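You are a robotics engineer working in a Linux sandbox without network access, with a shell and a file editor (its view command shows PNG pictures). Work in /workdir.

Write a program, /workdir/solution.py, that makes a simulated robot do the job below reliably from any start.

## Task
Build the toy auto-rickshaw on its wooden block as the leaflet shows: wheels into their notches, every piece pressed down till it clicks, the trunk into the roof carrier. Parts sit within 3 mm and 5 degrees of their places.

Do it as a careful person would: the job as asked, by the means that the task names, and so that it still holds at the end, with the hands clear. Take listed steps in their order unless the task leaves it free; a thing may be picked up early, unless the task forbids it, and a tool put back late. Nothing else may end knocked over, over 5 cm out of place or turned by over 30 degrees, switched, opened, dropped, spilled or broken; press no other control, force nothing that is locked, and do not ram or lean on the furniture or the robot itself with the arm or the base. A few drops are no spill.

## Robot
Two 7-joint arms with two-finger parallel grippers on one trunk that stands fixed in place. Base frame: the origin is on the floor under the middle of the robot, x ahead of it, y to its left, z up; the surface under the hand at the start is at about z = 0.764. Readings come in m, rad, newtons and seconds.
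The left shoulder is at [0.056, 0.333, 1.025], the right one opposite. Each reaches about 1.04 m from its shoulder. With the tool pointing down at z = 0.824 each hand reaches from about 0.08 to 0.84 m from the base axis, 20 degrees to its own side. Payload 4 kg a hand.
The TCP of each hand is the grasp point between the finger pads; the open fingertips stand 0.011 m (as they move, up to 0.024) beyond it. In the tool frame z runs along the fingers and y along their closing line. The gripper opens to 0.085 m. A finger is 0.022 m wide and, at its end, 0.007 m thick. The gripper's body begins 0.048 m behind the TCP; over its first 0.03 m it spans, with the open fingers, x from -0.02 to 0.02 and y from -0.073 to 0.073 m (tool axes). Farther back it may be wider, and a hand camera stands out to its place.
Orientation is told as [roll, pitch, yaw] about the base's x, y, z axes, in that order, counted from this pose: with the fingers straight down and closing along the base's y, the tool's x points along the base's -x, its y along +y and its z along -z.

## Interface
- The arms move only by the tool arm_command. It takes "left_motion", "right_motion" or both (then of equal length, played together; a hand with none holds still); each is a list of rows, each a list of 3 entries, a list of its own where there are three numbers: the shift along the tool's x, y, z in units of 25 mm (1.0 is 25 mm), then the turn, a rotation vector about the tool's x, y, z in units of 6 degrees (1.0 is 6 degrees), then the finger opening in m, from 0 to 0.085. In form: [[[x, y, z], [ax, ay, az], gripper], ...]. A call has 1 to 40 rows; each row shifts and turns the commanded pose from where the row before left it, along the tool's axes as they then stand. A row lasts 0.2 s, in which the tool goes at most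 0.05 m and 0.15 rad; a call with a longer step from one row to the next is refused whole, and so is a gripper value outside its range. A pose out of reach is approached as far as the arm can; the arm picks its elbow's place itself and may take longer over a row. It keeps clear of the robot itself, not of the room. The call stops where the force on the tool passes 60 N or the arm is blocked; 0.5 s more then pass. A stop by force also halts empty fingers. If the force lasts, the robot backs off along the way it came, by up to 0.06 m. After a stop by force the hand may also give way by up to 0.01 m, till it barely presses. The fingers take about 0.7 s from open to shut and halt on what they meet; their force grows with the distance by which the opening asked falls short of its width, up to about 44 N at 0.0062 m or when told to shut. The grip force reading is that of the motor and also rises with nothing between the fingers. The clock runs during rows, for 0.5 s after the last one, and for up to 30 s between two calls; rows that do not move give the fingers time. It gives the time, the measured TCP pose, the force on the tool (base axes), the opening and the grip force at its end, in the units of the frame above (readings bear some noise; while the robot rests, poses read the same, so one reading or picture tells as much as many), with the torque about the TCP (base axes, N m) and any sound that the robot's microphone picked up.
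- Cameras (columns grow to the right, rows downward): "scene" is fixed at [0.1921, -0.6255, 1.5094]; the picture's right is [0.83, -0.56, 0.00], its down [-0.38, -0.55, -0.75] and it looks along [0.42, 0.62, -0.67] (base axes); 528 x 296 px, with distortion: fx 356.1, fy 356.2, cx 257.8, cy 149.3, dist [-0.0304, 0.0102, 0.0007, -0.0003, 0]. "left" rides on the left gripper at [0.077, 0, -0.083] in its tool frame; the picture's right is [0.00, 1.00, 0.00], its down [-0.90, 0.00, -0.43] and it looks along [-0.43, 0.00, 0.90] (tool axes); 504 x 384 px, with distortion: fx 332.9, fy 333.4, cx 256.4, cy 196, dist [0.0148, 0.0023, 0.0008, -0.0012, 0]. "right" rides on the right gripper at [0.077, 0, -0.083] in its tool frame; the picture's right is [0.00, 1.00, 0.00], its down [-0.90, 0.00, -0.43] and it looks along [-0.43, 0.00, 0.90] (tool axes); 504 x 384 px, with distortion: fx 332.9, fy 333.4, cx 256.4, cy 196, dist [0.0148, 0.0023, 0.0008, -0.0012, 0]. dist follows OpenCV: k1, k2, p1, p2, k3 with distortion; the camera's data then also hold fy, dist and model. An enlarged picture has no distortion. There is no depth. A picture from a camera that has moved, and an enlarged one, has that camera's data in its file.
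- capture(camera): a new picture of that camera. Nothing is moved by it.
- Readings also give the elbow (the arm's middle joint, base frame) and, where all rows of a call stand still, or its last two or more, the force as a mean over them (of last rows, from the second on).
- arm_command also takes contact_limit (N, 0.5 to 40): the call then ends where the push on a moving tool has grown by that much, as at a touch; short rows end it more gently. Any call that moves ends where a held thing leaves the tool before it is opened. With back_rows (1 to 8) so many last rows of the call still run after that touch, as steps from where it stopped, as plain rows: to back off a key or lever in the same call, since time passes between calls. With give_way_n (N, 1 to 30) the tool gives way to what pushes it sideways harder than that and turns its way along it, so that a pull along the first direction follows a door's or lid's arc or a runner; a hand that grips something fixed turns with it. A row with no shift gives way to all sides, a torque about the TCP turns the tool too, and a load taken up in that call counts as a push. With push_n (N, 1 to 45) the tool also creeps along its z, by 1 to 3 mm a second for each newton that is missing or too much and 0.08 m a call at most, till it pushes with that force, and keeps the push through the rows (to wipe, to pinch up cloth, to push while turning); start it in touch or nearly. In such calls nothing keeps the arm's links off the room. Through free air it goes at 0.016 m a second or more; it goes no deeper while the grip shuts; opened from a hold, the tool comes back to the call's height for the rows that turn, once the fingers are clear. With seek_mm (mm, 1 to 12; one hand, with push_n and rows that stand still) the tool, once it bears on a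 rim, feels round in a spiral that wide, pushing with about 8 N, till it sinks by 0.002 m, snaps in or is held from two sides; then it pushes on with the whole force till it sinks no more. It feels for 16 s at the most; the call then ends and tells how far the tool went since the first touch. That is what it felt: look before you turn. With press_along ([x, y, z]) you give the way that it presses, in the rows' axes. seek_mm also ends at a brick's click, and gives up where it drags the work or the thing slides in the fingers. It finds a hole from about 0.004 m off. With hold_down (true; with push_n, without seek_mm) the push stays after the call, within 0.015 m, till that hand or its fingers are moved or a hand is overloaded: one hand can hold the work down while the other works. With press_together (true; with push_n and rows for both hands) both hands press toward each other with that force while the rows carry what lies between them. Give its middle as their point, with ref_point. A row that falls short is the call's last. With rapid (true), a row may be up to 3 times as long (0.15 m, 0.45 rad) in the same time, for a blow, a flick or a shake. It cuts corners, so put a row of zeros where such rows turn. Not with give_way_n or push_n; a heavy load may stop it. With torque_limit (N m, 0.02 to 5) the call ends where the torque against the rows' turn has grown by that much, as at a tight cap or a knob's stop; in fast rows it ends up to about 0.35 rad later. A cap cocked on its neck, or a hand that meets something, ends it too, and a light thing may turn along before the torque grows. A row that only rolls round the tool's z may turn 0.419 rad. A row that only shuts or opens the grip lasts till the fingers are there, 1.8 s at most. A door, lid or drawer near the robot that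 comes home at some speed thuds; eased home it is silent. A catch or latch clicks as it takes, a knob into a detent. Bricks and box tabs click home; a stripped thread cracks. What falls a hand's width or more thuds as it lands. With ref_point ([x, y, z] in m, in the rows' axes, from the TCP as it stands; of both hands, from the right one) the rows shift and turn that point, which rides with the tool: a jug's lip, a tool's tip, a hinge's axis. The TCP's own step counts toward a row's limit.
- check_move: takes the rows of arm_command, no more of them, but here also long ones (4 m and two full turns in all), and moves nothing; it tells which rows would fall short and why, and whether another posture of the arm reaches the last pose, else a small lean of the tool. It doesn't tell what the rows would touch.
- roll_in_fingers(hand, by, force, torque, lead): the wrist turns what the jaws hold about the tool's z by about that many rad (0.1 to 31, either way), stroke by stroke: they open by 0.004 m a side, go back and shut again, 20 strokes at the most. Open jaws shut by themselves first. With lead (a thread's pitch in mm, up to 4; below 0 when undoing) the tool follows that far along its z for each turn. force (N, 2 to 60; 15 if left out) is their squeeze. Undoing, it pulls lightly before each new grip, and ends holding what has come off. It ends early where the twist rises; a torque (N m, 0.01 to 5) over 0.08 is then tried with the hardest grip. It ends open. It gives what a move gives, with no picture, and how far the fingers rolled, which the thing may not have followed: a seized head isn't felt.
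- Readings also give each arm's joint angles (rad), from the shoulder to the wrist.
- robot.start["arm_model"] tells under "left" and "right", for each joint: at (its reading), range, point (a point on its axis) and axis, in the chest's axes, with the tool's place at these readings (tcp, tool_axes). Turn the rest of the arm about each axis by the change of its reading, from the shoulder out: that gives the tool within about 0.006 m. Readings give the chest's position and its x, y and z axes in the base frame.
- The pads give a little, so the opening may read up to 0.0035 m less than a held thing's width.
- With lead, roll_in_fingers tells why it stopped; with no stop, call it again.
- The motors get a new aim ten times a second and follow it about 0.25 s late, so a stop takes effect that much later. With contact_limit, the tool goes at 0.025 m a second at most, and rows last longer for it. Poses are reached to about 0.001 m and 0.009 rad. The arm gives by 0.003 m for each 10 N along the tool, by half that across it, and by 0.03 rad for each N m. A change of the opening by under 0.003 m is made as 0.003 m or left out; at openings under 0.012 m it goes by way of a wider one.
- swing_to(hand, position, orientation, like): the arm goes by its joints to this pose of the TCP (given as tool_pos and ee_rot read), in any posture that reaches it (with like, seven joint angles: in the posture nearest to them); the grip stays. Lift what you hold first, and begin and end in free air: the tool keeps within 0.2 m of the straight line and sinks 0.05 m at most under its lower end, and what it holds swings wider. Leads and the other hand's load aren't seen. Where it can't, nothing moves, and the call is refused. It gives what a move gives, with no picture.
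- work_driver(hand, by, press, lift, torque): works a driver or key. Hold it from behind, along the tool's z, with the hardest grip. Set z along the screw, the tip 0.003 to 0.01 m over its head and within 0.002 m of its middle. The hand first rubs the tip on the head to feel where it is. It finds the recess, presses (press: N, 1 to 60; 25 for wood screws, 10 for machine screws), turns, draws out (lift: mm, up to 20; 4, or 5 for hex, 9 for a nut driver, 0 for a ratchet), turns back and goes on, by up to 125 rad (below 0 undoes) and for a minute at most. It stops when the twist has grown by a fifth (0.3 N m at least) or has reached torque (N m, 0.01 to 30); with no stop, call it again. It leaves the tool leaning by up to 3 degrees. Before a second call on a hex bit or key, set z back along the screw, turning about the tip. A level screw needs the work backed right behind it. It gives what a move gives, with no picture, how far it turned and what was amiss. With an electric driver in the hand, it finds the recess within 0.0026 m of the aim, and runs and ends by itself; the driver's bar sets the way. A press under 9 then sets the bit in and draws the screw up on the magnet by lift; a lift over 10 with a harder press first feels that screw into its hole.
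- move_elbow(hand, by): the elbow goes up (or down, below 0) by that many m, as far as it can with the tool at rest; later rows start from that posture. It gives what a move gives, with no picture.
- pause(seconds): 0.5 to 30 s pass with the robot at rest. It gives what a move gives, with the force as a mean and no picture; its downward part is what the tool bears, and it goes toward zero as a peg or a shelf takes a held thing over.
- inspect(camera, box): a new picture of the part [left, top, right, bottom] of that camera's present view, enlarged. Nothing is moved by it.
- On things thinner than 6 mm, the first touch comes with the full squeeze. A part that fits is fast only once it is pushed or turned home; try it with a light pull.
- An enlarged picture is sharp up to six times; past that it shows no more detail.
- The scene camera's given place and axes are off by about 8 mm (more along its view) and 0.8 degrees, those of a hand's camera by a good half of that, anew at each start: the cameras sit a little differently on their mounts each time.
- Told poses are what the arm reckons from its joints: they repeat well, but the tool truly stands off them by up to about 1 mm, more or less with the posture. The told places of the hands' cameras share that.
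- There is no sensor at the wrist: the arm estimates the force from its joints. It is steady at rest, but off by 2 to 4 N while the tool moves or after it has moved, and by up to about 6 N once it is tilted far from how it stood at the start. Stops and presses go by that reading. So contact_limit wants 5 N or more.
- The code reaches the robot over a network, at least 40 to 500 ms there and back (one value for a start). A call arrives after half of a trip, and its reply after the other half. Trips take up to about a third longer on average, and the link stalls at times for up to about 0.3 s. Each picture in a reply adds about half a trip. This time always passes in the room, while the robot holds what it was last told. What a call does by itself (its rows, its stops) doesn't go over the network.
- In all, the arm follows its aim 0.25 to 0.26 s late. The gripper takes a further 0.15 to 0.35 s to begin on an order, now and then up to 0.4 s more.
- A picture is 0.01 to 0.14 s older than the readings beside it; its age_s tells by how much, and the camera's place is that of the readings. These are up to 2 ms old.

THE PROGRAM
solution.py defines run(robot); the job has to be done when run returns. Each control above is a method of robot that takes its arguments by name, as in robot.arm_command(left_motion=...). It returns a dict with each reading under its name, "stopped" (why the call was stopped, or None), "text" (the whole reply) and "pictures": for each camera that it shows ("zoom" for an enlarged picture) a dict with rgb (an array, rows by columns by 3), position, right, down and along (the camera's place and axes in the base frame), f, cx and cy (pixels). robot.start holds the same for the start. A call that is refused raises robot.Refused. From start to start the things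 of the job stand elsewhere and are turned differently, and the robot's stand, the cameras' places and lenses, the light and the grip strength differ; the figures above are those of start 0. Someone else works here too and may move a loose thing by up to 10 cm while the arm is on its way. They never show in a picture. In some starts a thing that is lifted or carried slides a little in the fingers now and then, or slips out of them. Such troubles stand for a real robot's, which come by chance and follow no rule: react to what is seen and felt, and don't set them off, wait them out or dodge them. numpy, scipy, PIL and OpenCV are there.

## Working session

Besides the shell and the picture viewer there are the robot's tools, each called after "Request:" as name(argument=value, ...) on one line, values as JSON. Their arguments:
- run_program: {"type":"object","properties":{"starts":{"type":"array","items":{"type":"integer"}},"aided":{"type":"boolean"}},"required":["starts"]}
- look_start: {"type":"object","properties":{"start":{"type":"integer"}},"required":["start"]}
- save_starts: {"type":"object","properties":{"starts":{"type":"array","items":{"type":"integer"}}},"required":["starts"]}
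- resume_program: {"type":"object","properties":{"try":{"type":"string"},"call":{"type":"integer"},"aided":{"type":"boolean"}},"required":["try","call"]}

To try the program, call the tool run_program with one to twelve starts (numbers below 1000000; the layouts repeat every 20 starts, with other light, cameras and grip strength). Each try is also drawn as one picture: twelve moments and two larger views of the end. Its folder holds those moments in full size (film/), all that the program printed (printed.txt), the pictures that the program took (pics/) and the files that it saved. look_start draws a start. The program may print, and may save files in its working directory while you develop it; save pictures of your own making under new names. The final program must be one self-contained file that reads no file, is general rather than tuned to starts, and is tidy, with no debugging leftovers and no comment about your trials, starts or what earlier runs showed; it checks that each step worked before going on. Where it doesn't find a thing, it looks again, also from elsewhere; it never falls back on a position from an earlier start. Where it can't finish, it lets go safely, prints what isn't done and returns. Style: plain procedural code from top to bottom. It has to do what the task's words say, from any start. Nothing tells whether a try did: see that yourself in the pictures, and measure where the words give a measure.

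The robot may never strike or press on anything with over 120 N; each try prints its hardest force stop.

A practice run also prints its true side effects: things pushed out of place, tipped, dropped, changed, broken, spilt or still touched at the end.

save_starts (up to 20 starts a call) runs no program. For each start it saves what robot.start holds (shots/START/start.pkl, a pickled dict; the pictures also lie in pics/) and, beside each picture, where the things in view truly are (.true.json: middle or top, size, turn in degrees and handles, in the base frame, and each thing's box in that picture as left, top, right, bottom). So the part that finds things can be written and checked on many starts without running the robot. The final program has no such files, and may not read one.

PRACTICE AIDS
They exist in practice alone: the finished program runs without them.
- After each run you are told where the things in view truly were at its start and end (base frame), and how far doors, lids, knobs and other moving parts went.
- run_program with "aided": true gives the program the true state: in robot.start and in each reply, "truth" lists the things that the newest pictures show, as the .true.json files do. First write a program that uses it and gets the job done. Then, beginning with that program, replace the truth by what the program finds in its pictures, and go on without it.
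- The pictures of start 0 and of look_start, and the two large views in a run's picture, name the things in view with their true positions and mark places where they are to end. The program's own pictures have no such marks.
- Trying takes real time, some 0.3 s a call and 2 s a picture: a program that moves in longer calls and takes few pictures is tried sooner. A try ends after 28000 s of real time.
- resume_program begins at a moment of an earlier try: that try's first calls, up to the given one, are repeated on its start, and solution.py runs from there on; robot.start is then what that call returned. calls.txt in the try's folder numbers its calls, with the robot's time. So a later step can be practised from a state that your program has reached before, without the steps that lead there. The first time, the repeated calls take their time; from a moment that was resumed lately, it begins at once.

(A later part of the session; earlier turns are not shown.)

```bash
cd /workdir; cat src/f_colour.py src/f_world.py src/g_scan.py src/h_cal.py src/i_find.py
```

```text
# ---------------------------------------------------------------- colours

# For each colour: brightness and its spread, hue (the two colour differences), spread along and across that hue.
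PAINTS = dict(green=(4.3, 0.5, -0.92, 0.18, 0.38, 0.13), black=(4.0, 0.45, 0.06, 0.05, 0.1, 0.05),
              red=(4.3, 0.45, 1.3, 0.61, 0.33, 0.08), yellow=(4.4, 0.45, 0.4, 1.55, 0.5, 0.16),
              blue=(4.6, 0.45, -0.46, -0.62, 0.2, 0.08), white=(5.25, 0.3, 0.01, 0.02, 0.05, 0.04),
              grey=(4.9, 0.4, 0.01, 0.01, 0.06, 0.04), tan=(4.6, 0.4, 0.58, 0.68, 0.15, 0.05),
              chrome=(4.9, 0.5, 0.15, 0.18, 0.3, 0.08), wood=(4.7, 0.3, 0.39, 0.51, 0.07, 0.04),
              walnut=(4.45, 0.3, 0.44, 0.44, 0.1, 0.04), paper=(5.25, 0.25, 0.04, 0.12, 0.06, 0.04))
COLOUR_LOW, COLOUR_STEP, COLOUR_BINS = np.array([2.6, -1.8, -1.3]), np.array([0.25, 0.04, 0.04]), np.array([13, 100, 100])


def colour_bins(arm, colours):
    cell = np.clip(((colours - arm["cast"] - COLOUR_LOW) / COLOUR_STEP).astype(int), 0, COLOUR_BINS - 1)
    return np.ravel_multi_index(np.moveaxis(cell, -1, 0), COLOUR_BINS)


def learn_cast(job, hand, views):
    """Takes the camera's colour cast from the grey frame."""
    shape, T = job["shapes"]["frame"], job["poses"]["frame"]
    seen = []
    for view in views:
        points = carry(T, visible_skin(shape, carry(inverse(T), view["T"][:3, 3]), 200)[0])
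        seen.append(sample(view["image"], project(view, points[in_sight(view, points, [])])[0]))
    job[hand]["cast"] = np.median(np.vstack(seen), 0) * [0, 1, 1]


def ground_of(job, view, without=()):
    """For each pixel: 0 where it shows the board or what lies on it, 1 beside the board, 2 under a known thing."""
    ground = 1 - silhouette(view, [(job["shapes"]["board"], job["poses"]["board"])])
    ground[silhouette(view, known_things(job, ["board", *without])) >= view["free"]] = 2
    return ground


def learn_backdrop(job, hand, views):
    """Tabulates, on and beside the board, how much each pixel colour speaks for each paint (from -1 to 1)."""
    arm = job[hand]
    counts = np.zeros(3 * COLOUR_BINS.prod())
    for view in views:
        cells = colour_bins(arm, view["image"]) + ground_of(job, view).astype(int) * COLOUR_BINS.prod()
        counts += np.bincount(cells.ravel(), minlength=len(counts))
    counts = gaussian_filter(counts.reshape(3, *COLOUR_BINS)[:2], (0, 1.2, 0.8, 0.8)).reshape(2, -1)
    usual = counts / counts.sum(1, keepdims=True) + 0.03 / COLOUR_BINS.prod()
    light, *hue = (np.indices(COLOUR_BINS).reshape(3, -1) + 0.5) * COLOUR_STEP[:, None] + COLOUR_LOW[:, None]
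    table = []
    for colour in COLOURS:
        level, spread, a, b, along, across = PAINTS[colour]
        u, v = unit(np.array([[a, b], [-b, a]])) @ (np.array(hue) - [[a], [b]])
        paint = np.exp(-0.5 * (((light - level) / spread) ** 2 + (u / along) ** 2 + (v / across) ** 2))
        table.append(np.minimum(np.log10(0.1 + paint / paint.sum() / usual), 1))
    arm["evidence"] = np.array(table, np.float32)


def colour_evidence(job, view, pixels, paints, colours=None):
    """How much the view's pixels speak for the paints."""
    arm = job[view["hand"]]
    if "beside" not in view:
        view["beside"] = 1 - silhouette(view, [(job["shapes"]["board"], job["poses"]["board"])])
    colours = sample(view["image"], pixels) if colours is None else colours
    return arm["evidence"][paints, sample(view["beside"], pixels), colour_bins(arm, colours)]
# ---------------------------------------------------------------- what is known about the room

def table_model():
    return [box(4000, 4000, (-100, 0), "wood")], []


def start_job(robot):
    job = dict(robot=robot, table=0.764, poses={}, fitted=[], clicks=0, survey=[], last_seen={},
               shapes={name: shape_of(entry["model"]) for name, entry in KIT.items()})
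    job["shapes"].update(frame=shape_of(frame_model), board=shape_of(board_model, 4.0), leaflet=shape_of(leaflet_model, 6.0))
    job.update({hand: dict(opening=WIDEST, holds=None, parked=True) for hand in HANDS})
    take_reading(job, robot.start)
    for hand in HANDS:
        arm, picture = job[hand], robot.start["pictures"][hand]
        arm["lens"] = dict(f=picture["f"], c=np.array([picture["cx"], picture["cy"]]),
                           size=np.array(picture["rgb"].shape[1::-1]))
        arm["pairs"] = [(arm["reading"], camera_pose(picture))]
        match_told_poses(arm)
        arm["mount"] = arm["told_mount"]
    return job


def known_things(job, without=()):
    return [(job["shapes"][name], T) for name, T in job["poses"].items() if name not in without]


def obstacles(job, without=()):
    return [(shape_of(table_model, 2000.0), rigid(p=EZ * job["table"])), *known_things(job, without)]


def forget(job, name, T):
    """Notes that the piece, last seen at this pose, has to be looked for."""
    job["poses"].pop(name, None)
    job["last_seen"][name] = carry(T, job["shapes"][name]["middle"])
# ---------------------------------------------------------------- searching a picture for a shape

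EDGE_BINS = 8


def colour_probes(shape, eye, edges, count):
    """Points on the shape's skin and just outside its outline, the colours that they test and their signs."""
    inside, paints, _ = visible_skin(shape, eye, count)
    outside = edges["p"] + edges["out"] * np.clip(shape["reach"] / 25, 2 * MM, 10 * MM)
    rim = np.flatnonzero(edges["outline"] & ~hidden(shape, eye, eye + (outside - eye) * 2))
    k, rim = np.arange(count) % len(inside), rim[np.linspace(0, len(rim) - 1, count).astype(int)]
    return np.r_[inside[k], outside[rim]], np.r_[paints[k], edges["colour"][rim]], np.repeat([1, -1], count)


@functools.cache
def outlooks(model):
    """What the shape shows toward each of many directions: samples of its edges and of its colours."""
    shape = shape_of(model)
    directions = sphere_points(150)
    count = int(np.clip(shape["reach"] / MM, 50, 120))
    table = []
    for eye in shape["middle"] + 0.4 * directions:
        edges = visible_edges(shape, eye)
        firm = np.flatnonzero(~edges["soft"])
        e = firm[np.linspace(0, len(firm) - 1, count).astype(int)]
        weights = np.where(edges["outline"][e], 1.0, 0.5)
        probes, paints, signs = colour_probes(shape, eye, edges, 36)
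        table.append((edges["p"][e] - shape["middle"], edges["along"][e], weights / weights.sum(),
                      probes - shape["middle"], paints, signs / len(signs)))
    return directions, *map(np.array, zip(*table))


def from_above(view, centre, pitch, half):
    """The view as a camera at the same place would show it that looks straight down, round the centre."""
    height = view["T"][2, 3] - centre[2]
    above = dict(T=rigid(POINTING_DOWN, view["T"][:3, 3]), f=height / pitch, c=np.zeros(2), size=np.full(2, 2 * half + 1))
    above["c"] = half - project(above, centre)[0]
    steps = np.arange(-half, half + 1) * pitch
    ground = centre + np.stack(np.broadcast_arrays(-steps, steps[:, None], 0), -1)
    pixels, depth = project(view, ground)
    blur = 0.45 * pitch * view["f"] / height
    image = cv2.GaussianBlur(view["image"], (0, 0), np.sqrt(blur ** 2 - 0.5)) if blur > 0.8 else view["image"]
    above["image"] = sample(image, pixels)
    above["ground"], above["pixels"] = ground, pixels
    above["valid"] = ((pixels > 0) & (pixels < view["size"] - 1)).all(2) & (sample(view["free"], pixels) > 0) & (depth > 0.03)
    return above


def edge_maps(above):
    """For each direction across an edge: how much such an edge stands out near each pixel."""
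    gx, gy = (cv2.Sobel(above["image"], -1, *d, scale=0.25) for d in ((1, 0), (0, 1)))
    xx, yy, xy = (gx * gx).sum(2), (gy * gy).sum(2), (gx * gy).sum(2)
    angle = np.arctan2(2 * xy, xx - yy) / 2
    strength = (xx + yy) / (xx + yy + 0.25 ** 2) * cv2.erode(above["valid"].astype(np.float32), np.ones((3, 3)))
    maps = []
    for k in range(EDGE_BINS):
        response = (strength * np.cos(angle - k * np.pi / EDGE_BINS) ** 6).astype(np.float32)
        maps.append(cv2.GaussianBlur(response, (0, 0), 1.0) - 0.7 * cv2.GaussianBlur(response, (0, 0), 5.0))
    return np.array(maps)


def gather(maps, layers, pixels, weights, reach):
    """For each hypothesis and each shift up to reach pixels, the weighted sum of the maps at its points."""
    size = maps.shape[1]
    x, y = np.clip(np.round(pixels).astype(int) - reach, 0, size - 2 * reach - 1).transpose(2, 0, 1)
    windows = np.lib.stride_tricks.sliding_window_view(maps, (2 * reach + 1,) * 2, axis=(1, 2))
    total = np.zeros((len(x),) + windows.shape[3:], np.float32)
    for k in range(x.shape[1]):
        total += windows[layers[:, k], y[:, k], x[:, k]] * weights[:, k, None, None].astype(np.float32)
    return total


def colour_maps(job, view, above, paints=np.arange(len(COLOURS))):
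    return colour_evidence(job, view, above["pixels"], paints[:, None, None], above["image"]) * above["valid"]


def scan(job, model, view, centre, turns, pitch, reach):
    """For each turn of the shape, its best pose within reach pixels of the centre and that pose's merit."""
    shape = shape_of(model)
    directions, points, along, weights, probes, paints, signs = outlooks(model)
    above = from_above(view, centre, pitch, int(1.2 * shape["reach"] / pitch) + reach + 5)
    side = (unit(view["T"][:3, 3] - centre) @ turns @ directions.T).argmax(1)
    points, along, probes = (v[side] @ turns.swapaxes(1, 2) for v in (points, along, probes))
    pixels = project(above, centre + points)[0]
    dx, dy = (project(above, centre + points + along * MM)[0] - pixels).transpose(2, 0, 1)
    layers = np.round(np.arctan2(dx, -dy) / np.pi * EDGE_BINS).astype(int) % EDGE_BINS
    merit = gather(edge_maps(above), layers, pixels, weights[side], reach)
    if "evidence" in job[view["hand"]]:
        pixels = project(above, centre + probes)[0]
        merit += 0.5 * gather(colour_maps(job, view, above), paints[side], pixels, signs[side], reach)
    best = merit.reshape(len(turns), -1).argmax(1)
    y, x = np.subtract(np.unravel_index(best, merit.shape[1:]), reach) * pitch
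    poses = np.tile(np.eye(4), (len(turns), 1, 1))
    poses[:, :3, :3] = turns
    poses[:, :3, 3] = centre + np.c_[-x, y, 0 * x] - turns @ shape["middle"]
    return poses, merit.max((1, 2))
# ---------------------------------------------------------------- calibrating the hand cameras

def edge_agreement(shape, T, view, blockers):
    """The share of the shape's visible edges that the picture bears out, and their number."""
    edges = edges_in_view(shape, T, view, blockers, 300)
    if len(edges["p"]) < 8:
        return 0.0, 0
    _, _, gap, strength, scale = measure_edges(edges, T, view, 2 * MM)
    hit = strength * np.exp(-0.5 * (gap / np.maximum(0.5 * MM, 0.8 / scale)) ** 2)
    return hit.sum() / np.where(edges["soft"], 0.15, 1.0).sum(), len(hit)


def solve_mounts(job, marks):
    """Sets the frame's pose and the cameras' mounts so that each mark falls where its camera saw it.

    A mark is (hand, tool pose, points of the frame, the same in the camera); with no tool pose they are the hand's own."""
    start = job["poses"]["frame"]

    def unpack(x):
        changes = [rigid(rotation(y[3:]), y[:3]) for y in x.reshape(3, 6)]
        return start @ changes[2], {hand: job[hand]["told_mount"] @ change for hand, change in zip(HANDS, changes)}

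    def misses(x):
        frame, mounts = unpack(x)
        result = [x[:12] / np.tile(np.repeat([0.006, 0.01], 3), 2)]
        for hand, tool, points, seen in marks:
            q = carry(inverse(mounts[hand]) if tool is None else inverse(tool @ mounts[hand]) @ frame, points)
            result.append((q[:, :2] * seen[:, 2:] / q[:, 2:] - seen[:, :2]).ravel() / MM)
        return np.concatenate(result)

    fit = least_squares(misses, np.zeros(18), loss="soft_l1", f_scale=0.5, x_scale=MM)
    job["poses"]["frame"], mounts = unpack(fit.x)
    for hand in HANDS:
        job[hand]["mount"] = mounts[hand]
    return np.quantile(np.abs(fit.fun[12:]), 0.9)


def calibrate(job, close, wide):
    """Finds how the cameras truly sit from pictures of the frame and of the open fingers; tells whether all agree."""
    frame, pads = job["shapes"]["frame"], shape_of(open_pads_model, 1.5)
    for round_ in range(5):
        block, marks = [(job["shapes"]["board"], job["poses"]["frame"])], []
        for view in close + wide * (round_ > 1):
            T = job["poses"]["frame"]
            if len(edges_in_view(frame, T, view, block)["p"]) < 250:
                continue
            if round_ in (0, 2):
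                turns = about(EZ, np.arange(-4, 5)) @ T[:3, :3]
                poses, merit = scan(job, frame_model, view, carry(T, frame["middle"]), turns, 1.5 * MM, 14 - 4 * round_)
                T = poses[merit.argmax()]
            T = refine_pose(frame, T, [view], block, (3, 2, 1.5, 1, 1, 1))
            if edge_agreement(frame, T, view, block)[0] > 0.35:
                points = edges_in_view(frame, T, view, [], 60)["p"]
                tool = steady_tool(job[view["hand"]], view["told"])
                marks.append((view["hand"], tool, points, carry(inverse(view["T"]) @ T, points)))
        enough = all(sum(mark[0] == hand for mark in marks) >= 3 for hand in HANDS)
        for hand in HANDS if round_ > 2 else ():
            views = [dict(view, T=job[hand]["mount"], blockers=[]) for view in wide if view["hand"] == hand]
            T = refine_pose(pads, np.eye(4), views, (), (3, 2, 1.5, 1, 0.7, 0.5), np.diag([0, 0, 0, 1e12, 1e12, 1e12]))
            if views and edge_agreement(pads, T, views[0], [])[0] > 0.4:
                points = edges_in_view(pads, T, views[0], [])["p"]
                marks += [(hand, None, points, carry(inverse(views[0]["T"]) @ T, points))] * 3
        miss = solve_mounts(job, marks)
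        for view in close + wide:
            place_view(job[view["hand"]], view)
    return enough and miss < 1.5
# ---------------------------------------------------------------- finding the pieces

def judge(job, name, T, views):
    """How well the views bear out the piece at this pose, from 0 to about 1, by its edges and colours."""
    shape, blockers = job["shapes"][name], known_things(job, [name])
    total = weight = 0.0
    for view in views:
        share, count = edge_agreement(shape, T, view, blockers)
        if not count:
            continue
        eye = carry(inverse(T), view["T"][:3, 3])
        probes, paints, signs = colour_probes(shape, eye, visible_edges(shape, eye), 80)
        seen = in_sight(view, carry(T, probes), blockers)
        if min((seen & (signs > 0)).sum(), (seen & (signs < 0)).sum()) < 8:
            continue
        evidence = colour_evidence(job, view, project(view, carry(T, probes))[0], paints)
        contrast = (evidence[seen & (signs > 0)].mean() - evidence[seen & (signs < 0)].mean()) / 2
        total += seen.mean() * (0.6 * share + 0.4 * contrast)
        weight += seen.mean()
    return total / max(weight, 0.6)


def ground_height(job, points):
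    """The height of table or board under the points."""
    shape, T = job["shapes"]["board"], job["poses"]["board"]
    local = carry(inverse(T), points)
    height = np.full(len(points), TABLE_TOP * MM)
    for corners in shape["outlines"]:
        over = ((local[:, :2] > corners.min(0)[:2]) & (local[:, :2] < corners.max(0)[:2])).all(1)
        height[over] = np.maximum(height[over], corners[:, 2].max())
    return height + T[2, 3]


def hover_height(job, name, T):
    """How far the piece at this pose floats over the ground; below 0 it sinks into it."""
    points = carry(T, job["shapes"][name]["probes"])
    return (points[:, 2] - ground_height(job, points)).min()


def colour_spots(job, name, views):
    """Places where the views show about as much of the piece's colours as it has, the likeliest first."""
    shape, board = job["shapes"][name], job["poses"]["board"]
    pitch, half = 4 * MM, 160
    paints, counts = np.unique(shape["skin"]["colour"], return_counts=True)
    paints, counts = paints[counts > 0.03 * counts.sum()], counts[counts > 0.03 * counts.sum()]
    expected = counts * shape["skin"]["area"] / 4 / pitch ** 2
    steps = np.arange(-int(shape["reach"] / pitch) - 5, int(shape["reach"] / pitch) + 6) * pitch
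    radius = np.hypot(steps, steps[:, None]) / (shape["reach"] + pitch)
    disc, ring = (radius < 1) * (1 - 0.5 * radius ** 2), (radius >= 1) & (radius < radius[0].min())
    centre = carry(board, np.array([0, 45, TABLE_TOP + 25]) * MM)
    total, weight = 0, 0.3
    for view in views:
        above = from_above(view, centre, pitch, half)
        cover = cv2.filter2D(above["valid"].astype(np.float32), -1, disc / disc.sum()) ** 4
        above["valid"] &= sample(ground_of(job, view, [name]), above["pixels"]) < 2
        maps = np.clip(2 * colour_maps(job, view, above, paints), 0, 1)
        found = np.array([cv2.filter2D(m, -1, disc) for m in maps]) / expected[:, None, None]
        merit = np.average(np.tanh(1.5 * found), 0, counts ** 0.3) - 1.5 * cv2.filter2D(maps.max(0), -1, ring / ring.sum())
        total, weight = total + cover * merit, weight + cover
    local = carry(inverse(board), above["ground"])[..., :2]
    merit = total / weight - 2 * np.linalg.norm(local - np.clip(local, *job["shapes"]["board"]["bounds"][:, :2]), axis=2)
    peaks = (merit >= cv2.dilate(merit, np.ones((11, 11)))) & (merit > 0.1)
    return above["ground"][peaks][np.argsort(-merit[peaks])]


def views_of(job, name, centre, views):
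    """The three views that show most of the room that the piece would take up at the centre."""
    points = centre + sphere_points(40) * job["shapes"][name]["reach"] * [0.8, 0.8, 0.1] + EZ * 0.01
    shares = np.array([in_sight(view, points, known_things(job, [name])).mean() for view in views])
    return [views[k] for k in np.argsort(-shares)[:3] if shares[k] > max(0.3, shares.max() - 0.25)]


@functools.cache
def all_turns(name):
    """Orientations some 15 degrees apart; of those that look alike only one is kept."""
    tips = rotation([turn_between(down, -EZ) for down in np.r_[sphere_points(150), np.eye(3), -np.eye(3)]])
    turns = (about(EZ, np.arange(0, 360, 15))[:, None] @ tips).reshape(-1, 3, 3)
    likeness = np.einsum("nij,tji->nt", turns, np.array(KIT[name]["twins"])[:, :3, :3])
    return turns[likeness[:, 0] > likeness.max(1) - 0.02]


def alike(name, A, B):
    """The angle between two poses of a piece, apart from turns that leave it the same."""
    return min(angle_between(A @ twin, B) for twin in KIT[name]["twins"])


def scan_together(job, name, centre, views, turns, pitch, reach):
    """For each turn, the pose on which the views agree and its merit; the ground settles what they leave open."""
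    shape = job["shapes"][name]
    resting = ground_height(job, centre[None]) - ((shape["hull"] - shape["middle"]) @ turns[:, 2].T).min(0)
    scans = [scan(job, KIT[name]["model"], view, centre, turns, pitch, reach) for view in views]
    middles = np.array([poses[:, :3, 3] + turns @ shape["middle"] for poses, _ in scans])
    sights = unit(middles - np.array([view["T"][:3, 3] for view in views])[:, None])
    across = np.eye(3) - sights[..., :, None] * sights[..., None, :]
    pull = (across @ middles[..., None]).sum(0) + 0.02 * resting[:, None, None] * EZ[:, None]
    middle = np.linalg.solve(across.sum(0) + np.diag([0, 0, 0.02]), pull)[..., 0]
    discord = np.linalg.norm(across @ (middle - middles)[..., None], axis=(2, 3)).mean(0)
    poses = scans[0][0]
    poses[:, :3, 3] = middle - turns @ shape["middle"]
    return poses, np.mean([merit for _, merit in scans], 0) - 0.02 * discord / pitch


SMALL_TURNS = rotation(np.radians(3.5) * np.array([step for step in itertools.product(range(-3, 4), repeat=3)
                                                    if np.linalg.norm(step) < 3.1]))


def fit_anywise(job, name, centre, views, tries=6):
    """The likeliest pose of the piece near the centre, in any orientation, and its score."""
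    shape, blockers = job["shapes"][name], known_things(job, [name])
    pitch = np.clip(shape["reach"] / 16, 1.2 * MM, 5 * MM)
    turns = all_turns(name)
    poses, merit = scan_together(job, name, centre, views, turns, pitch, 7 if len(turns) > 500 else 18)
    tried, results = [], []
    for T in poses[np.argsort(-merit)[:200]]:
        if len(tried) == tries or any(alike(name, T, U) < 20 for U in tried):
            continue
        tried.append(T)
        near, merit = scan_together(job, name, carry(T, shape["middle"]), views, SMALL_TURNS @ T[:3, :3], pitch / 2, 6)
        T = refine_pose(shape, near[merit.argmax()], views, blockers, (3, 2.5, 2, 1.5, 1, 1, 1, 1),
                        np.diag([0, 0, 0.3 / MM ** 2, 0, 0, 0]))
        height = hover_height(job, name, T)
        gap = clearance(shape, T, known_things(job, [name, "board", "leaflet"]), 0.05)
        unlikely = max(0, min(height, gap) / MM - 3) + max(0, -height / MM - 9) + 5 * max(0, -gap / MM - 2)
        results.append((judge(job, name, T, views) + 0.015 * T[2, 2] - 0.01 * unlikely, T))
    return max(results, key=lambda result: result[0])
```

```bash
cd /workdir; cat src/j_survey.py src/k_grasp.py
```

```text
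# ---------------------------------------------------------------- looking the table over

def slanted(azimuth, tilt):
    """The direction that points down, leaning by the tilt toward the azimuth (degrees)."""
    return about(EZ, azimuth) @ about(EY, -tilt) @ -EZ


def levelled(T):
    return rigid(about(EZ, np.degrees(np.arctan2(T[1, 0] - T[0, 1], T[0, 0] + T[1, 1]))), T[:3, 3])


def stiffness_of(shift, lift, tilt, spin):
    """Ties a fit to its start, by how far it may be off: sideways and in height (mm), in tilt and spin (degrees)."""
    return np.diag(1 / np.r_[np.array([shift, shift, lift]) * MM, np.radians([tilt, tilt, spin])] ** 2) * 8


def find_frame(job):
    """Looks for the frame from one place after another."""
    for x, y in ((0.55, 0), (0.55, -0.25), (0.55, 0.25), (0.72, 0), (0.4, 0), (0.55, -0.45), (0.55, 0.45)):
        hand, centre = "left" if y > 0 else "right", np.array([x, y, job["table"] + 0.033])
        if go_to_viewpoint(job, hand, centre, -EZ, 0.44):
            view = take_picture(job, hand)
            poses, merit = scan(job, frame_model, view, centre, about(EZ, np.arange(0, 360, 3)), 3 * MM, 55)
            if merit.max() > 0.22:
                job["poses"]["frame"] = job["poses"]["board"] = poses[merit.argmax()]
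                return True
    return False


def survey(job, hand):
    """Pictures from above of this hand's half of the board and of the table round it."""
    board, views = job["poses"]["board"], []
    side = np.sign(board[1, 0]) * SIDE[hand]
    for x, y in ((120, -30), (120, 190), (360, 190), (360, -30)):
        target = carry(board, np.array([side * x, y, TABLE_TOP]) * MM)
        outward = np.degrees(np.arctan2(*(target - shoulder(hand))[1::-1]))
        if any(go_to_viewpoint(job, hand, target, slanted(outward, tilt), 0.40) for tilt in (0, 15, 30)):
            views.append(take_picture(job, hand))
    return views


def frame_pictures(job, hand):
    """Close pictures of the frame from five sides."""
    frame, views = job["poses"]["frame"], []
    outward = np.degrees(np.arctan2(*(frame[:3, 3] - shoulder(hand))[1::-1]))
    for azimuth, tilt in ((0, 0), (75, 35), (0, 42), (-75, 35), (180, 18)):
        if go_to_viewpoint(job, hand, frame[:3, 3], slanted(outward + azimuth, tilt), 0.27):
            views.append(take_picture(job, hand, carry(frame, job["shapes"]["frame"]["hull"]), 0.02))
    return views


def leaflet_picture(job, hand):
    board = job["poses"]["board"]
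    target, behind = carry(board, np.array([0, 300, 30]) * MM), np.degrees(np.arctan2(board[1, 1], board[0, 1]))
    reached = any(go_to_viewpoint(job, hand, target, slanted(behind - 30 * SIDE[hand], tilt), 0.5) for tilt in (35, 45, 25))
    return [take_picture(job, hand)] if reached else []


def find_leaflet(job, views):
    """Finds the leaflet that stands behind the board, so that the hands keep off it.

    Its plane is the one on which the views show the same print; its edges then tell where it stands in that plane."""
    shape, board = job["shapes"]["leaflet"], job["poses"]["board"]
    sheet = np.array([(x, y, 0) for x in range(-180, 181, 9) for y in range(20, 250, 9)]) * MM
    planes = [board @ offset(0, y, TABLE_TOP) @ rigid(about(EZ, yaw) @ about(EX, 60))
              for y in range(210, 380, 2) for yaw in range(-15, 16)]
    points = np.array([carry(T, sheet) for T in planes])
    prints = []
    for view in views:
        grey = view["image"][..., 0]
        detail = np.tanh(8 * (cv2.GaussianBlur(grey, (0, 0), 1.5) - cv2.GaussianBlur(grey, (0, 0), 6))) * view["free"]
        prints.append(sample(np.pad(detail[1:-1, 1:-1], 1), project(view, points)[0]))
    plane = planes[(np.sum(prints, 0) ** 2 - np.sum(np.square(prints), 0)).sum(1).argmax()]
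    T = max((plane @ offset(x, 0, 0) for x in range(-160, 161, 4)), key=lambda T: judge(job, "leaflet", T, views))
    T = refine_pose(shape, T, views, (), (4, 3, 3, 2), stiffness_of(5, 1, 0.3, 1))
    if judge(job, "leaflet", T, views) > 0.15:
        job["poses"]["leaflet"] = T


def get_bearings(job):
    """Finds the frame, calibrates the cameras on it and surveys the table; tells whether that worked."""
    park(job, "left")
    if not find_frame(job):
        return False
    job["poses"].update({name: job["poses"]["board"] @ entry["pocket"] for name, entry in KIT.items()})
    close, wide, ahead = [], [], []
    for hand in ("right", "left"):
        close += frame_pictures(job, hand)
        ahead += leaflet_picture(job, hand)
        wide += survey(job, hand)
        match_told_poses(job[hand])
    for view in close + wide + ahead:
        place_view(job[view["hand"]], view)
    if not calibrate(job, close, wide + ahead):
        return False
    frame = job["poses"]["frame"] = levelled(job["poses"]["frame"])
    board = refine_pose(job["shapes"]["board"], frame, wide, known_things(job, ["board"]), (6, 5, 4, 3, 2, 2),
                        stiffness_of(0.5, 0.05, 0.01, 2))
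    job["poses"]["board"], job["table"] = levelled(board), board[2, 3] + TABLE_TOP * MM
    job["poses"].update({name: job["poses"]["board"] @ entry["pocket"] for name, entry in KIT.items()})
    for hand in HANDS:
        learn_cast(job, hand, [view for view in close if view["hand"] == hand])
        learn_backdrop(job, hand, [view for view in wide if view["hand"] == hand])
    find_leaflet(job, ahead)
    job["survey"] = wide + ahead
    for name in KIT:
        T = refine_pose(job["shapes"][name], job["poses"][name], wide, known_things(job, [name]), (3, 2, 1.5, 1),
                        stiffness_of(2, 0.3, 0.2, 1))
        if judge(job, name, T, wide) > 0.33:
            job["poses"][name] = T
        else:
            del job["poses"][name]
    return True


def nearer_hands(place):
    return sorted(HANDS, key=lambda hand: np.linalg.norm(place - shoulder(hand)))


def close_pictures(job, hand, name, centre, count=3):
    """Enlarged pictures of the room round the centre, from sides that lie well apart and have a free view."""
    radius, things = job["shapes"][name]["reach"] + 0.012, known_things(job, [name])
    points = centre + sphere_points(40) * radius * [0.5, 0.5, 0.1]
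    distance = 0.2 + radius
    sights = np.array([-EZ] + [slanted(azimuth, tilt) for azimuth in range(0, 360, 30) for tilt in (25, 45)])
    merit = []
    for sight in sights:
        strain = viewpoints(job, hand, centre, sight, distance)[2]
        eye = rigid(rotation(turn_between(EZ, sight)), centre - sight * distance)
        free = in_sight(dict(job[hand]["lens"], T=eye), points, things).mean()
        merit.append(2 * free - 0.3 * strain.min() if len(strain) else -np.inf)
    merit, views, apart = np.array(merit), [], np.full(len(sights), 1.0)
    while len(views) < count and merit.max() > 0.6:
        k = (merit + apart).argmax()
        merit[k] = -np.inf
        if go_to_viewpoint(job, hand, centre, sights[k], distance):
            views.append(take_picture(job, hand, centre + sphere_points(40) * radius, 0))
            apart = np.minimum(apart, np.linalg.norm(sights - sights[k], axis=1))
    return views


def study(job, name, centre):
    """Looks closely at a place where the piece may lie; if it does, notes its pose."""
    for hand in nearer_hands(centre):
        set_opening(job, hand, WIDEST)
        views = close_pictures(job, hand, name, centre)
        if len(views) > 1:
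            score, T = fit_anywise(job, name, centre, views, 10)
            if score > 0.38:
                job["poses"][name] = T
            return score > 0.38
    return False


def locate(job, name, views):
    """Searches the wide views for the piece and checks the likeliest places from close by."""
    job["poses"].pop(name, None)
    guesses = []
    for centre in colour_spots(job, name, views)[:4]:
        if showing := views_of(job, name, centre, views):
            guesses.append(fit_anywise(job, name, centre, showing, 4))
            if guesses[-1][0] > 0.55:
                break
    guesses.sort(key=lambda guess: -guess[0])
    return any(study(job, name, carry(T, job["shapes"][name]["middle"])) for score, T in guesses[:3] if score > 0.25)


def look_around(job, centre):
    """Wide pictures from three sides of the place where a piece was last seen."""
    hand, views = nearer_hands(centre)[0], []
    target = np.r_[centre[:2], job["table"]]
    outward = np.degrees(np.arctan2(*(target - shoulder(hand))[1::-1]))
    set_opening(job, hand, WIDEST)
    for azimuth, tilt in ((-60, 25), (0, 12), (60, 25), (0, 35)):
        if len(views) < 3 and go_to_viewpoint(job, hand, target, slanted(outward + azimuth, tilt), 0.36):
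            views.append(take_picture(job, hand))
    return views


def search(job, name):
    """Finds a piece whose place is not known: where it was last seen, then round there, then all over the table."""
    last = job["last_seen"].get(name)
    if last is not None and (study(job, name, last) or locate(job, name, look_around(job, last))):
        return True
    views = []
    for hand in HANDS:
        set_opening(job, hand, WIDEST)
        views += survey(job, hand) + leaflet_picture(job, hand)
    return locate(job, name, views)
# ---------------------------------------------------------------- choosing hand, grasp and way

STEEPEST, STOP_COST = 62, 4.0


@functools.cache
def grasps_of(name):
    """Ways to hold the piece: the tool's poses in the piece's axes, the widths held (mm) and how poor each hold is."""
    found = []
    for axis, *ranges in KIT[name]["pinches"]:
        low, high = np.array([span(extent) for extent in ranges]).T
        width, y = (high - low)[axis], np.eye(3)[axis]
        steps = [[(a + b) / 2] if k == axis else np.linspace(a, b, int(min(b - a, 60)) + 2)
                 for k, (a, b) in enumerate(zip(low, high))]
        face = np.array(list(itertools.product(*steps)))
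        for z in about(y, np.arange(0, 360, 15)) @ np.roll(y, 1):
            x = np.cross(y, z)
            across, along = face @ x, face @ z
            half = np.ptp(across) / 2
            count = min(6, int(half / 5) + 1)
            for side, depth in itertools.product(across.mean() + np.arange(-count, count + 1) * max(5, half / 6), (5, 8, 12, 17, 24)):
                under = np.abs(across - side) < PAD_WIDTH / 2 - 1.5
                if not under.any():
                    continue
                tip = along[under].min() + depth
                under &= along < tip
                spread = np.sqrt(across[under].var() + along[under].var() + 1)
                contact = face[under].mean(0)
                cost = (3 / spread + min(np.hypot(*contact[:2]), 40) / 30 + abs(contact @ x - side) / 8 + 0.5 * (depth < 8)
                        + max(0, tip - contact @ z - 12) / 6)
                place = (side * x + face[0, axis] * y + (tip - fingertip(width)) * z) * MM
                found += [(rigid(np.c_[s * x, s * y, z], place), width, cost) for s in (1, -1)]
    return tuple(map(np.array, zip(*found)))


@functools.cache
def rests_of(name):
    """Poses in which the piece stands firmly on flat ground at the origin, each with the radius of its foot."""
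    shape = shape_of(KIT[name]["model"])
    if KIT[name]["twins"] is ROLLING:
        return [(rigid(p=-EZ * shape["bounds"][0, 2]), shape["reach"])]
    cloud = np.random.default_rng(0).uniform(*shape["bounds"], (8000, 3))
    centre = cloud[depth_outside(shape, cloud).min(1) < 0].mean(0)
    rests = []
    for *down, distance in np.unique(np.round(ConvexHull(shape["hull"]).equations, 5), axis=0):
        R = rotation(turn_between(np.array(down), -EZ))
        rest = rigid(R, np.r_[-(R @ centre)[:2], -distance])
        points = carry(rest, shape["hull"])
        foot = points[points[:, 2] < 0.2 * MM, :2]
        margin = -ConvexHull(foot, qhull_options="QJ").equations[:, 2].max() if len(foot) > 3 else 0
        known = any((rest @ twin)[2, :3] @ other[2, :3] > 0.99 for other, _ in rests for twin in KIT[name]["twins"])
        if margin > 0.12 * carry(rest, centre)[2] and not known:
            rests.append((rest, np.linalg.norm(foot, axis=1).max()))
    return rests


def lean_cost(tools):
    tilt = np.degrees(np.arccos(np.clip(-tools[..., 2, 2], -1, 1)))
    return np.where(tilt < STEEPEST, 0.8 * (tilt / 45) ** 2, np.inf)


def hand_corners(tools, widths):
    """The outermost corners of the hand at each of the tool poses."""
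    tips = [np.c_[np.full(len(widths), x), s * (widths / 2 + 12), fingertip(widths)] * MM
            for x in span(PAD_WIDTH) for s in (-1, 1)]
    wrist = shape_of(wrist_model, 8.0)["hull"]
    corners = np.concatenate([np.stack(tips, 1), np.broadcast_to(wrist, (len(widths), *wrist.shape))], 1)
    return corners @ tools[..., :3, :3].swapaxes(-1, -2) + tools[..., None, :3, 3]


def reach_cost(job, hand, tools, widths, rise=0.02):
    """The cost of working at and above each tool pose: for its lean, its strain and for hanging low far off the board."""
    cost = lean_cost(tools)
    use = np.flatnonzero(cost < np.inf)
    if len(use):
        tools, bounds = tools[use], job["shapes"]["board"]["bounds"]
        corners = hand_corners(tools, widths[use])
        height = corners[..., 2] - job["table"]
        local = carry(inverse(job["poses"]["board"]), corners)[..., :2]
        beyond = np.linalg.norm(local - np.clip(local, *bounds[:, :2]), axis=2)
        cost[use] += np.where(height.min(1) > MM, 30 * np.maximum(0, np.minimum(beyond - 0.08, 0.25) - height).max(1), np.inf)
        higher = tools + np.outer(np.r_[0, 0, rise, 0], [0, 0, 0, 1])
        cost[use] += np.max([postures(hand, poses)[1] for poses in (tools, higher, tools @ offset(0, 0, -45))], 0)
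    return cost


def cheapest(bounds, extra):
    """The option with the least cost and that cost; extra(k) is what option k costs above its bound."""
    best, least, patience = None, np.inf, 0.1
    for k in np.argsort(bounds):
        if bounds[k] + patience >= least:
            break
        cost = bounds[k] + extra(k)
        patience += 0.015 * (cost < np.inf)
        if cost < least:
            best, least = k, cost
    return best, least


def finger_room(piece_at, tool, width, things):
    """The cost of a grasp for its tightness, and the opening with which the fingers best come and go."""
    gap = hand_clearance(tool, width, things, 4 * MM)
    if gap < MM or hand_clearance(tool, width + 2, [piece_at], MM) < 0.3 * MM:
        return np.inf, None
    options = []
    for opening in np.clip(width + np.array([12, 8, 5]), 13, WIDEST):
        least = gap
        for back in (0, 10, 22, 45):
            if least > MM:
                least = min(least, hand_clearance(tool @ offset(0, 0, -back), opening, [*things, piece_at], 4 * MM))
        options.append((least, opening))
        if least > 0.9 * gap:
            break
    gap, opening = max(options)
    for up in (0.012, 0.03):
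        gap = min(gap, hand_clearance(shifted(tool, EZ * up), width, things, 4 * MM))
    return (3 * MM / gap - 0.75 if gap > MM else np.inf), opening


def free_spots(job, name, foot):
    """Flat places on the board, clear of its pockets, with the most room round them."""
    board = job["poses"]["board"]
    spots = carry(board, np.array([(x, y, 0) for x in range(-400, 401, 15) for y in range(-105, 200, 15)]) * MM)
    spots[:, 2] = ground_height(job, spots)
    disc = np.vstack([about(EZ, np.arange(0, 360, 15)) @ EX * (foot + 0.008) * share for share in (0.3, 0.55, 0.8, 1)])
    flat = (ground_height(job, (spots[:, None] + disc).reshape(-1, 3)).reshape(len(spots), -1) == spots[:, 2:]).all(1)
    spots = spots[flat]
    pegs = np.vstack([carry(board @ KIT[other]["pocket"], job["shapes"][other]["probes"]) for other in KIT])
    holes = cKDTree(pegs[pegs[:, 2] < board[2, 3] + (TRAY_TOP - 1) * MM, :2])
    others = cKDTree(np.vstack([carry(T, shape["skin"]["p"][::20])[:, :2] for shape, T in known_things(job, [name, "board"])]))
    room = others.query(spots[:, :2])[0] * ((holes.query(spots[:, :2])[0] > foot + 0.005) | (foot > 0.035))
    chosen = []
    for k in np.argsort(-room):
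        if room[k] > foot + 0.01 and all(np.linalg.norm(spots[k] - spot) > 0.04 for spot in chosen):
            chosen.append(spots[k])
    return chosen[:24]


def upright(name, T):
    """Of the poses that look the same, the one with the piece's top most upward."""
    return max((T @ twin for twin in KIT[name]["twins"]), key=lambda U: U[2, 2])


def plan_move(job, name):
    """The best next move of the piece, or None. A piece at the edge of reach is taken with the hand leaning outward."""
    T = job["poses"][name] = upright(name, job["poses"][name])
    middle = carry(T, job["shapes"][name]["middle"])
    axis = unit(np.cross(middle - shoulder(nearer_hands(middle)[0]), EZ))
    for lean in np.radians([0, 4, 8, 14]):
        start = nudged(T, np.r_[0, 0, 0, axis * lean], middle)
        if plan := plan_from(job, name, start):
            return dict(plan, lean=inverse(T) @ start)
    return None


def plan_from(job, name, start):
    """The best move of the piece: to its place or, where no grasp serves both ends, to a stop on the board.

    A move names hand, grasp, width, the openings to come and to go with, and the piece's pose at its end."""
    shape, things = job["shapes"][name], obstacles(job, [name])
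    grasps, widths, poorness = grasps_of(name)
    twins = np.array(KIT[name]["twins"])
    homes = job["poses"]["frame"] @ KIT[name]["place"] @ twins
    rests = rests_of(name)

    def room(T, g):
        return finger_room((shape, T), T @ grasps[g], widths[g], things)

    def move_of(hand, g, end, stop):
        return dict(hand=HANDS[hand], grasp=grasps[g], width=widths[g], end=end, stop=stop,
                    come=room_at_start(g)[1], go=room(end, g)[1])

    room_at_start = functools.cache(lambda g: room(start, g)[:2])
    room_at_home = functools.cache(lambda t, g: room(homes[t], g)[0])
    picking = np.array([poorness + reach_cost(job, hand, start @ grasps, widths) for hand in HANDS])
    placing = np.array([[reach_cost(job, hand, T @ grasps, widths, 0.07) + lean_cost(T @ grasps) / 2 for T in homes]
                        for hand in HANDS])

    def best_finish(before, extra):
        def cost(k):
            _, t, g = np.unravel_index(k, placing.shape)
            first = extra(g)
            return first + room_at_home(t, g) if first < np.inf else first
        k, least = cheapest((before + placing).ravel(), cost)
        return least, k is not None and np.unravel_index(k, placing.shape)

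    direct, choice = best_finish(picking[:, None], lambda g: room_at_start(g)[0])
    if direct < picking.min() + STOP_COST + 2 or not rests:
        return move_of(choice[0], choice[2], homes[choice[1]], False) if choice else None

    resting = np.array([[np.where(hand_corners(rest @ twin @ grasps, widths)[..., 2].min(1) > 2 * MM,
                                  lean_cost(rest @ twin @ grasps), np.inf) for twin in twins] for rest, _ in rests])
    regrasping = resting[:, 0] + poorness
    finishes = [best_finish(cost, lambda g: 0) for cost in regrasping]
    onward = [(least, choice and choice[2]) for least, choice in finishes]
    later = (resting.min(1) + np.array([least for least, _ in finishes])[:, None]).min(0) + STOP_COST + regrasping
    onward = [min(now, (row.min(), row.argmin())) for now, row in zip(onward, later)]
    bounds = picking[:, None, None] + resting + np.array([least for least, _ in onward])[:, None, None] + STOP_COST

    @functools.cache
    def stops(r):
        poses = [rigid(R, spot) @ rests[r][0] for spot in free_spots(job, name, rests[r][1])
                 for R in about(EZ, np.arange(0, 360, 20))]
        poses = np.reshape([T for T in poses if clearance(shape, T, known_things(job, [name, "board"]), 0.01) >= 0.01], (-1, 4, 4))
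        g = onward[r][1]
        hands = [HANDS[finishes[r][1][0]]] if onward[r][0] == finishes[r][0] else HANDS
        return poses, np.min([reach_cost(job, hand, poses @ grasps[g], np.full(len(poses), widths[g])) for hand in hands], 0)

    @functools.cache
    def best_stop(hand, r, t, g):
        poses, after = stops(r)
        ends = poses @ twins[t]
        cost = reach_cost(job, HANDS[hand], ends @ grasps[g], np.full(len(ends), widths[g])) + after
        cost += np.linalg.norm(ends[:, :3, 3] - start[:3, 3], axis=1)
        cost[np.argsort(cost)[40:]] = np.inf
        k, least = cheapest(cost, lambda k: room(ends[k], g)[0] + room(poses[k], onward[r][1])[0])
        return (least - resting[r, t, g] - resting[r, 0, onward[r][1]], ends[k]) if k is not None else (np.inf, None)

    def cost_by_stop(k):
        option = np.unravel_index(k, bounds.shape)
        first = room_at_start(option[3])[0]
        return first + best_stop(*option)[0] if first < np.inf else first

    k, least = cheapest(np.where(bounds < direct, bounds, np.inf).ravel(), cost_by_stop)
    if least < direct:
        option = np.unravel_index(k, bounds.shape)
        return move_of(option[0], option[3], best_stop(*option)[1], True)
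    return move_of(choice[0], choice[2], homes[choice[1]], False) if choice else None
```

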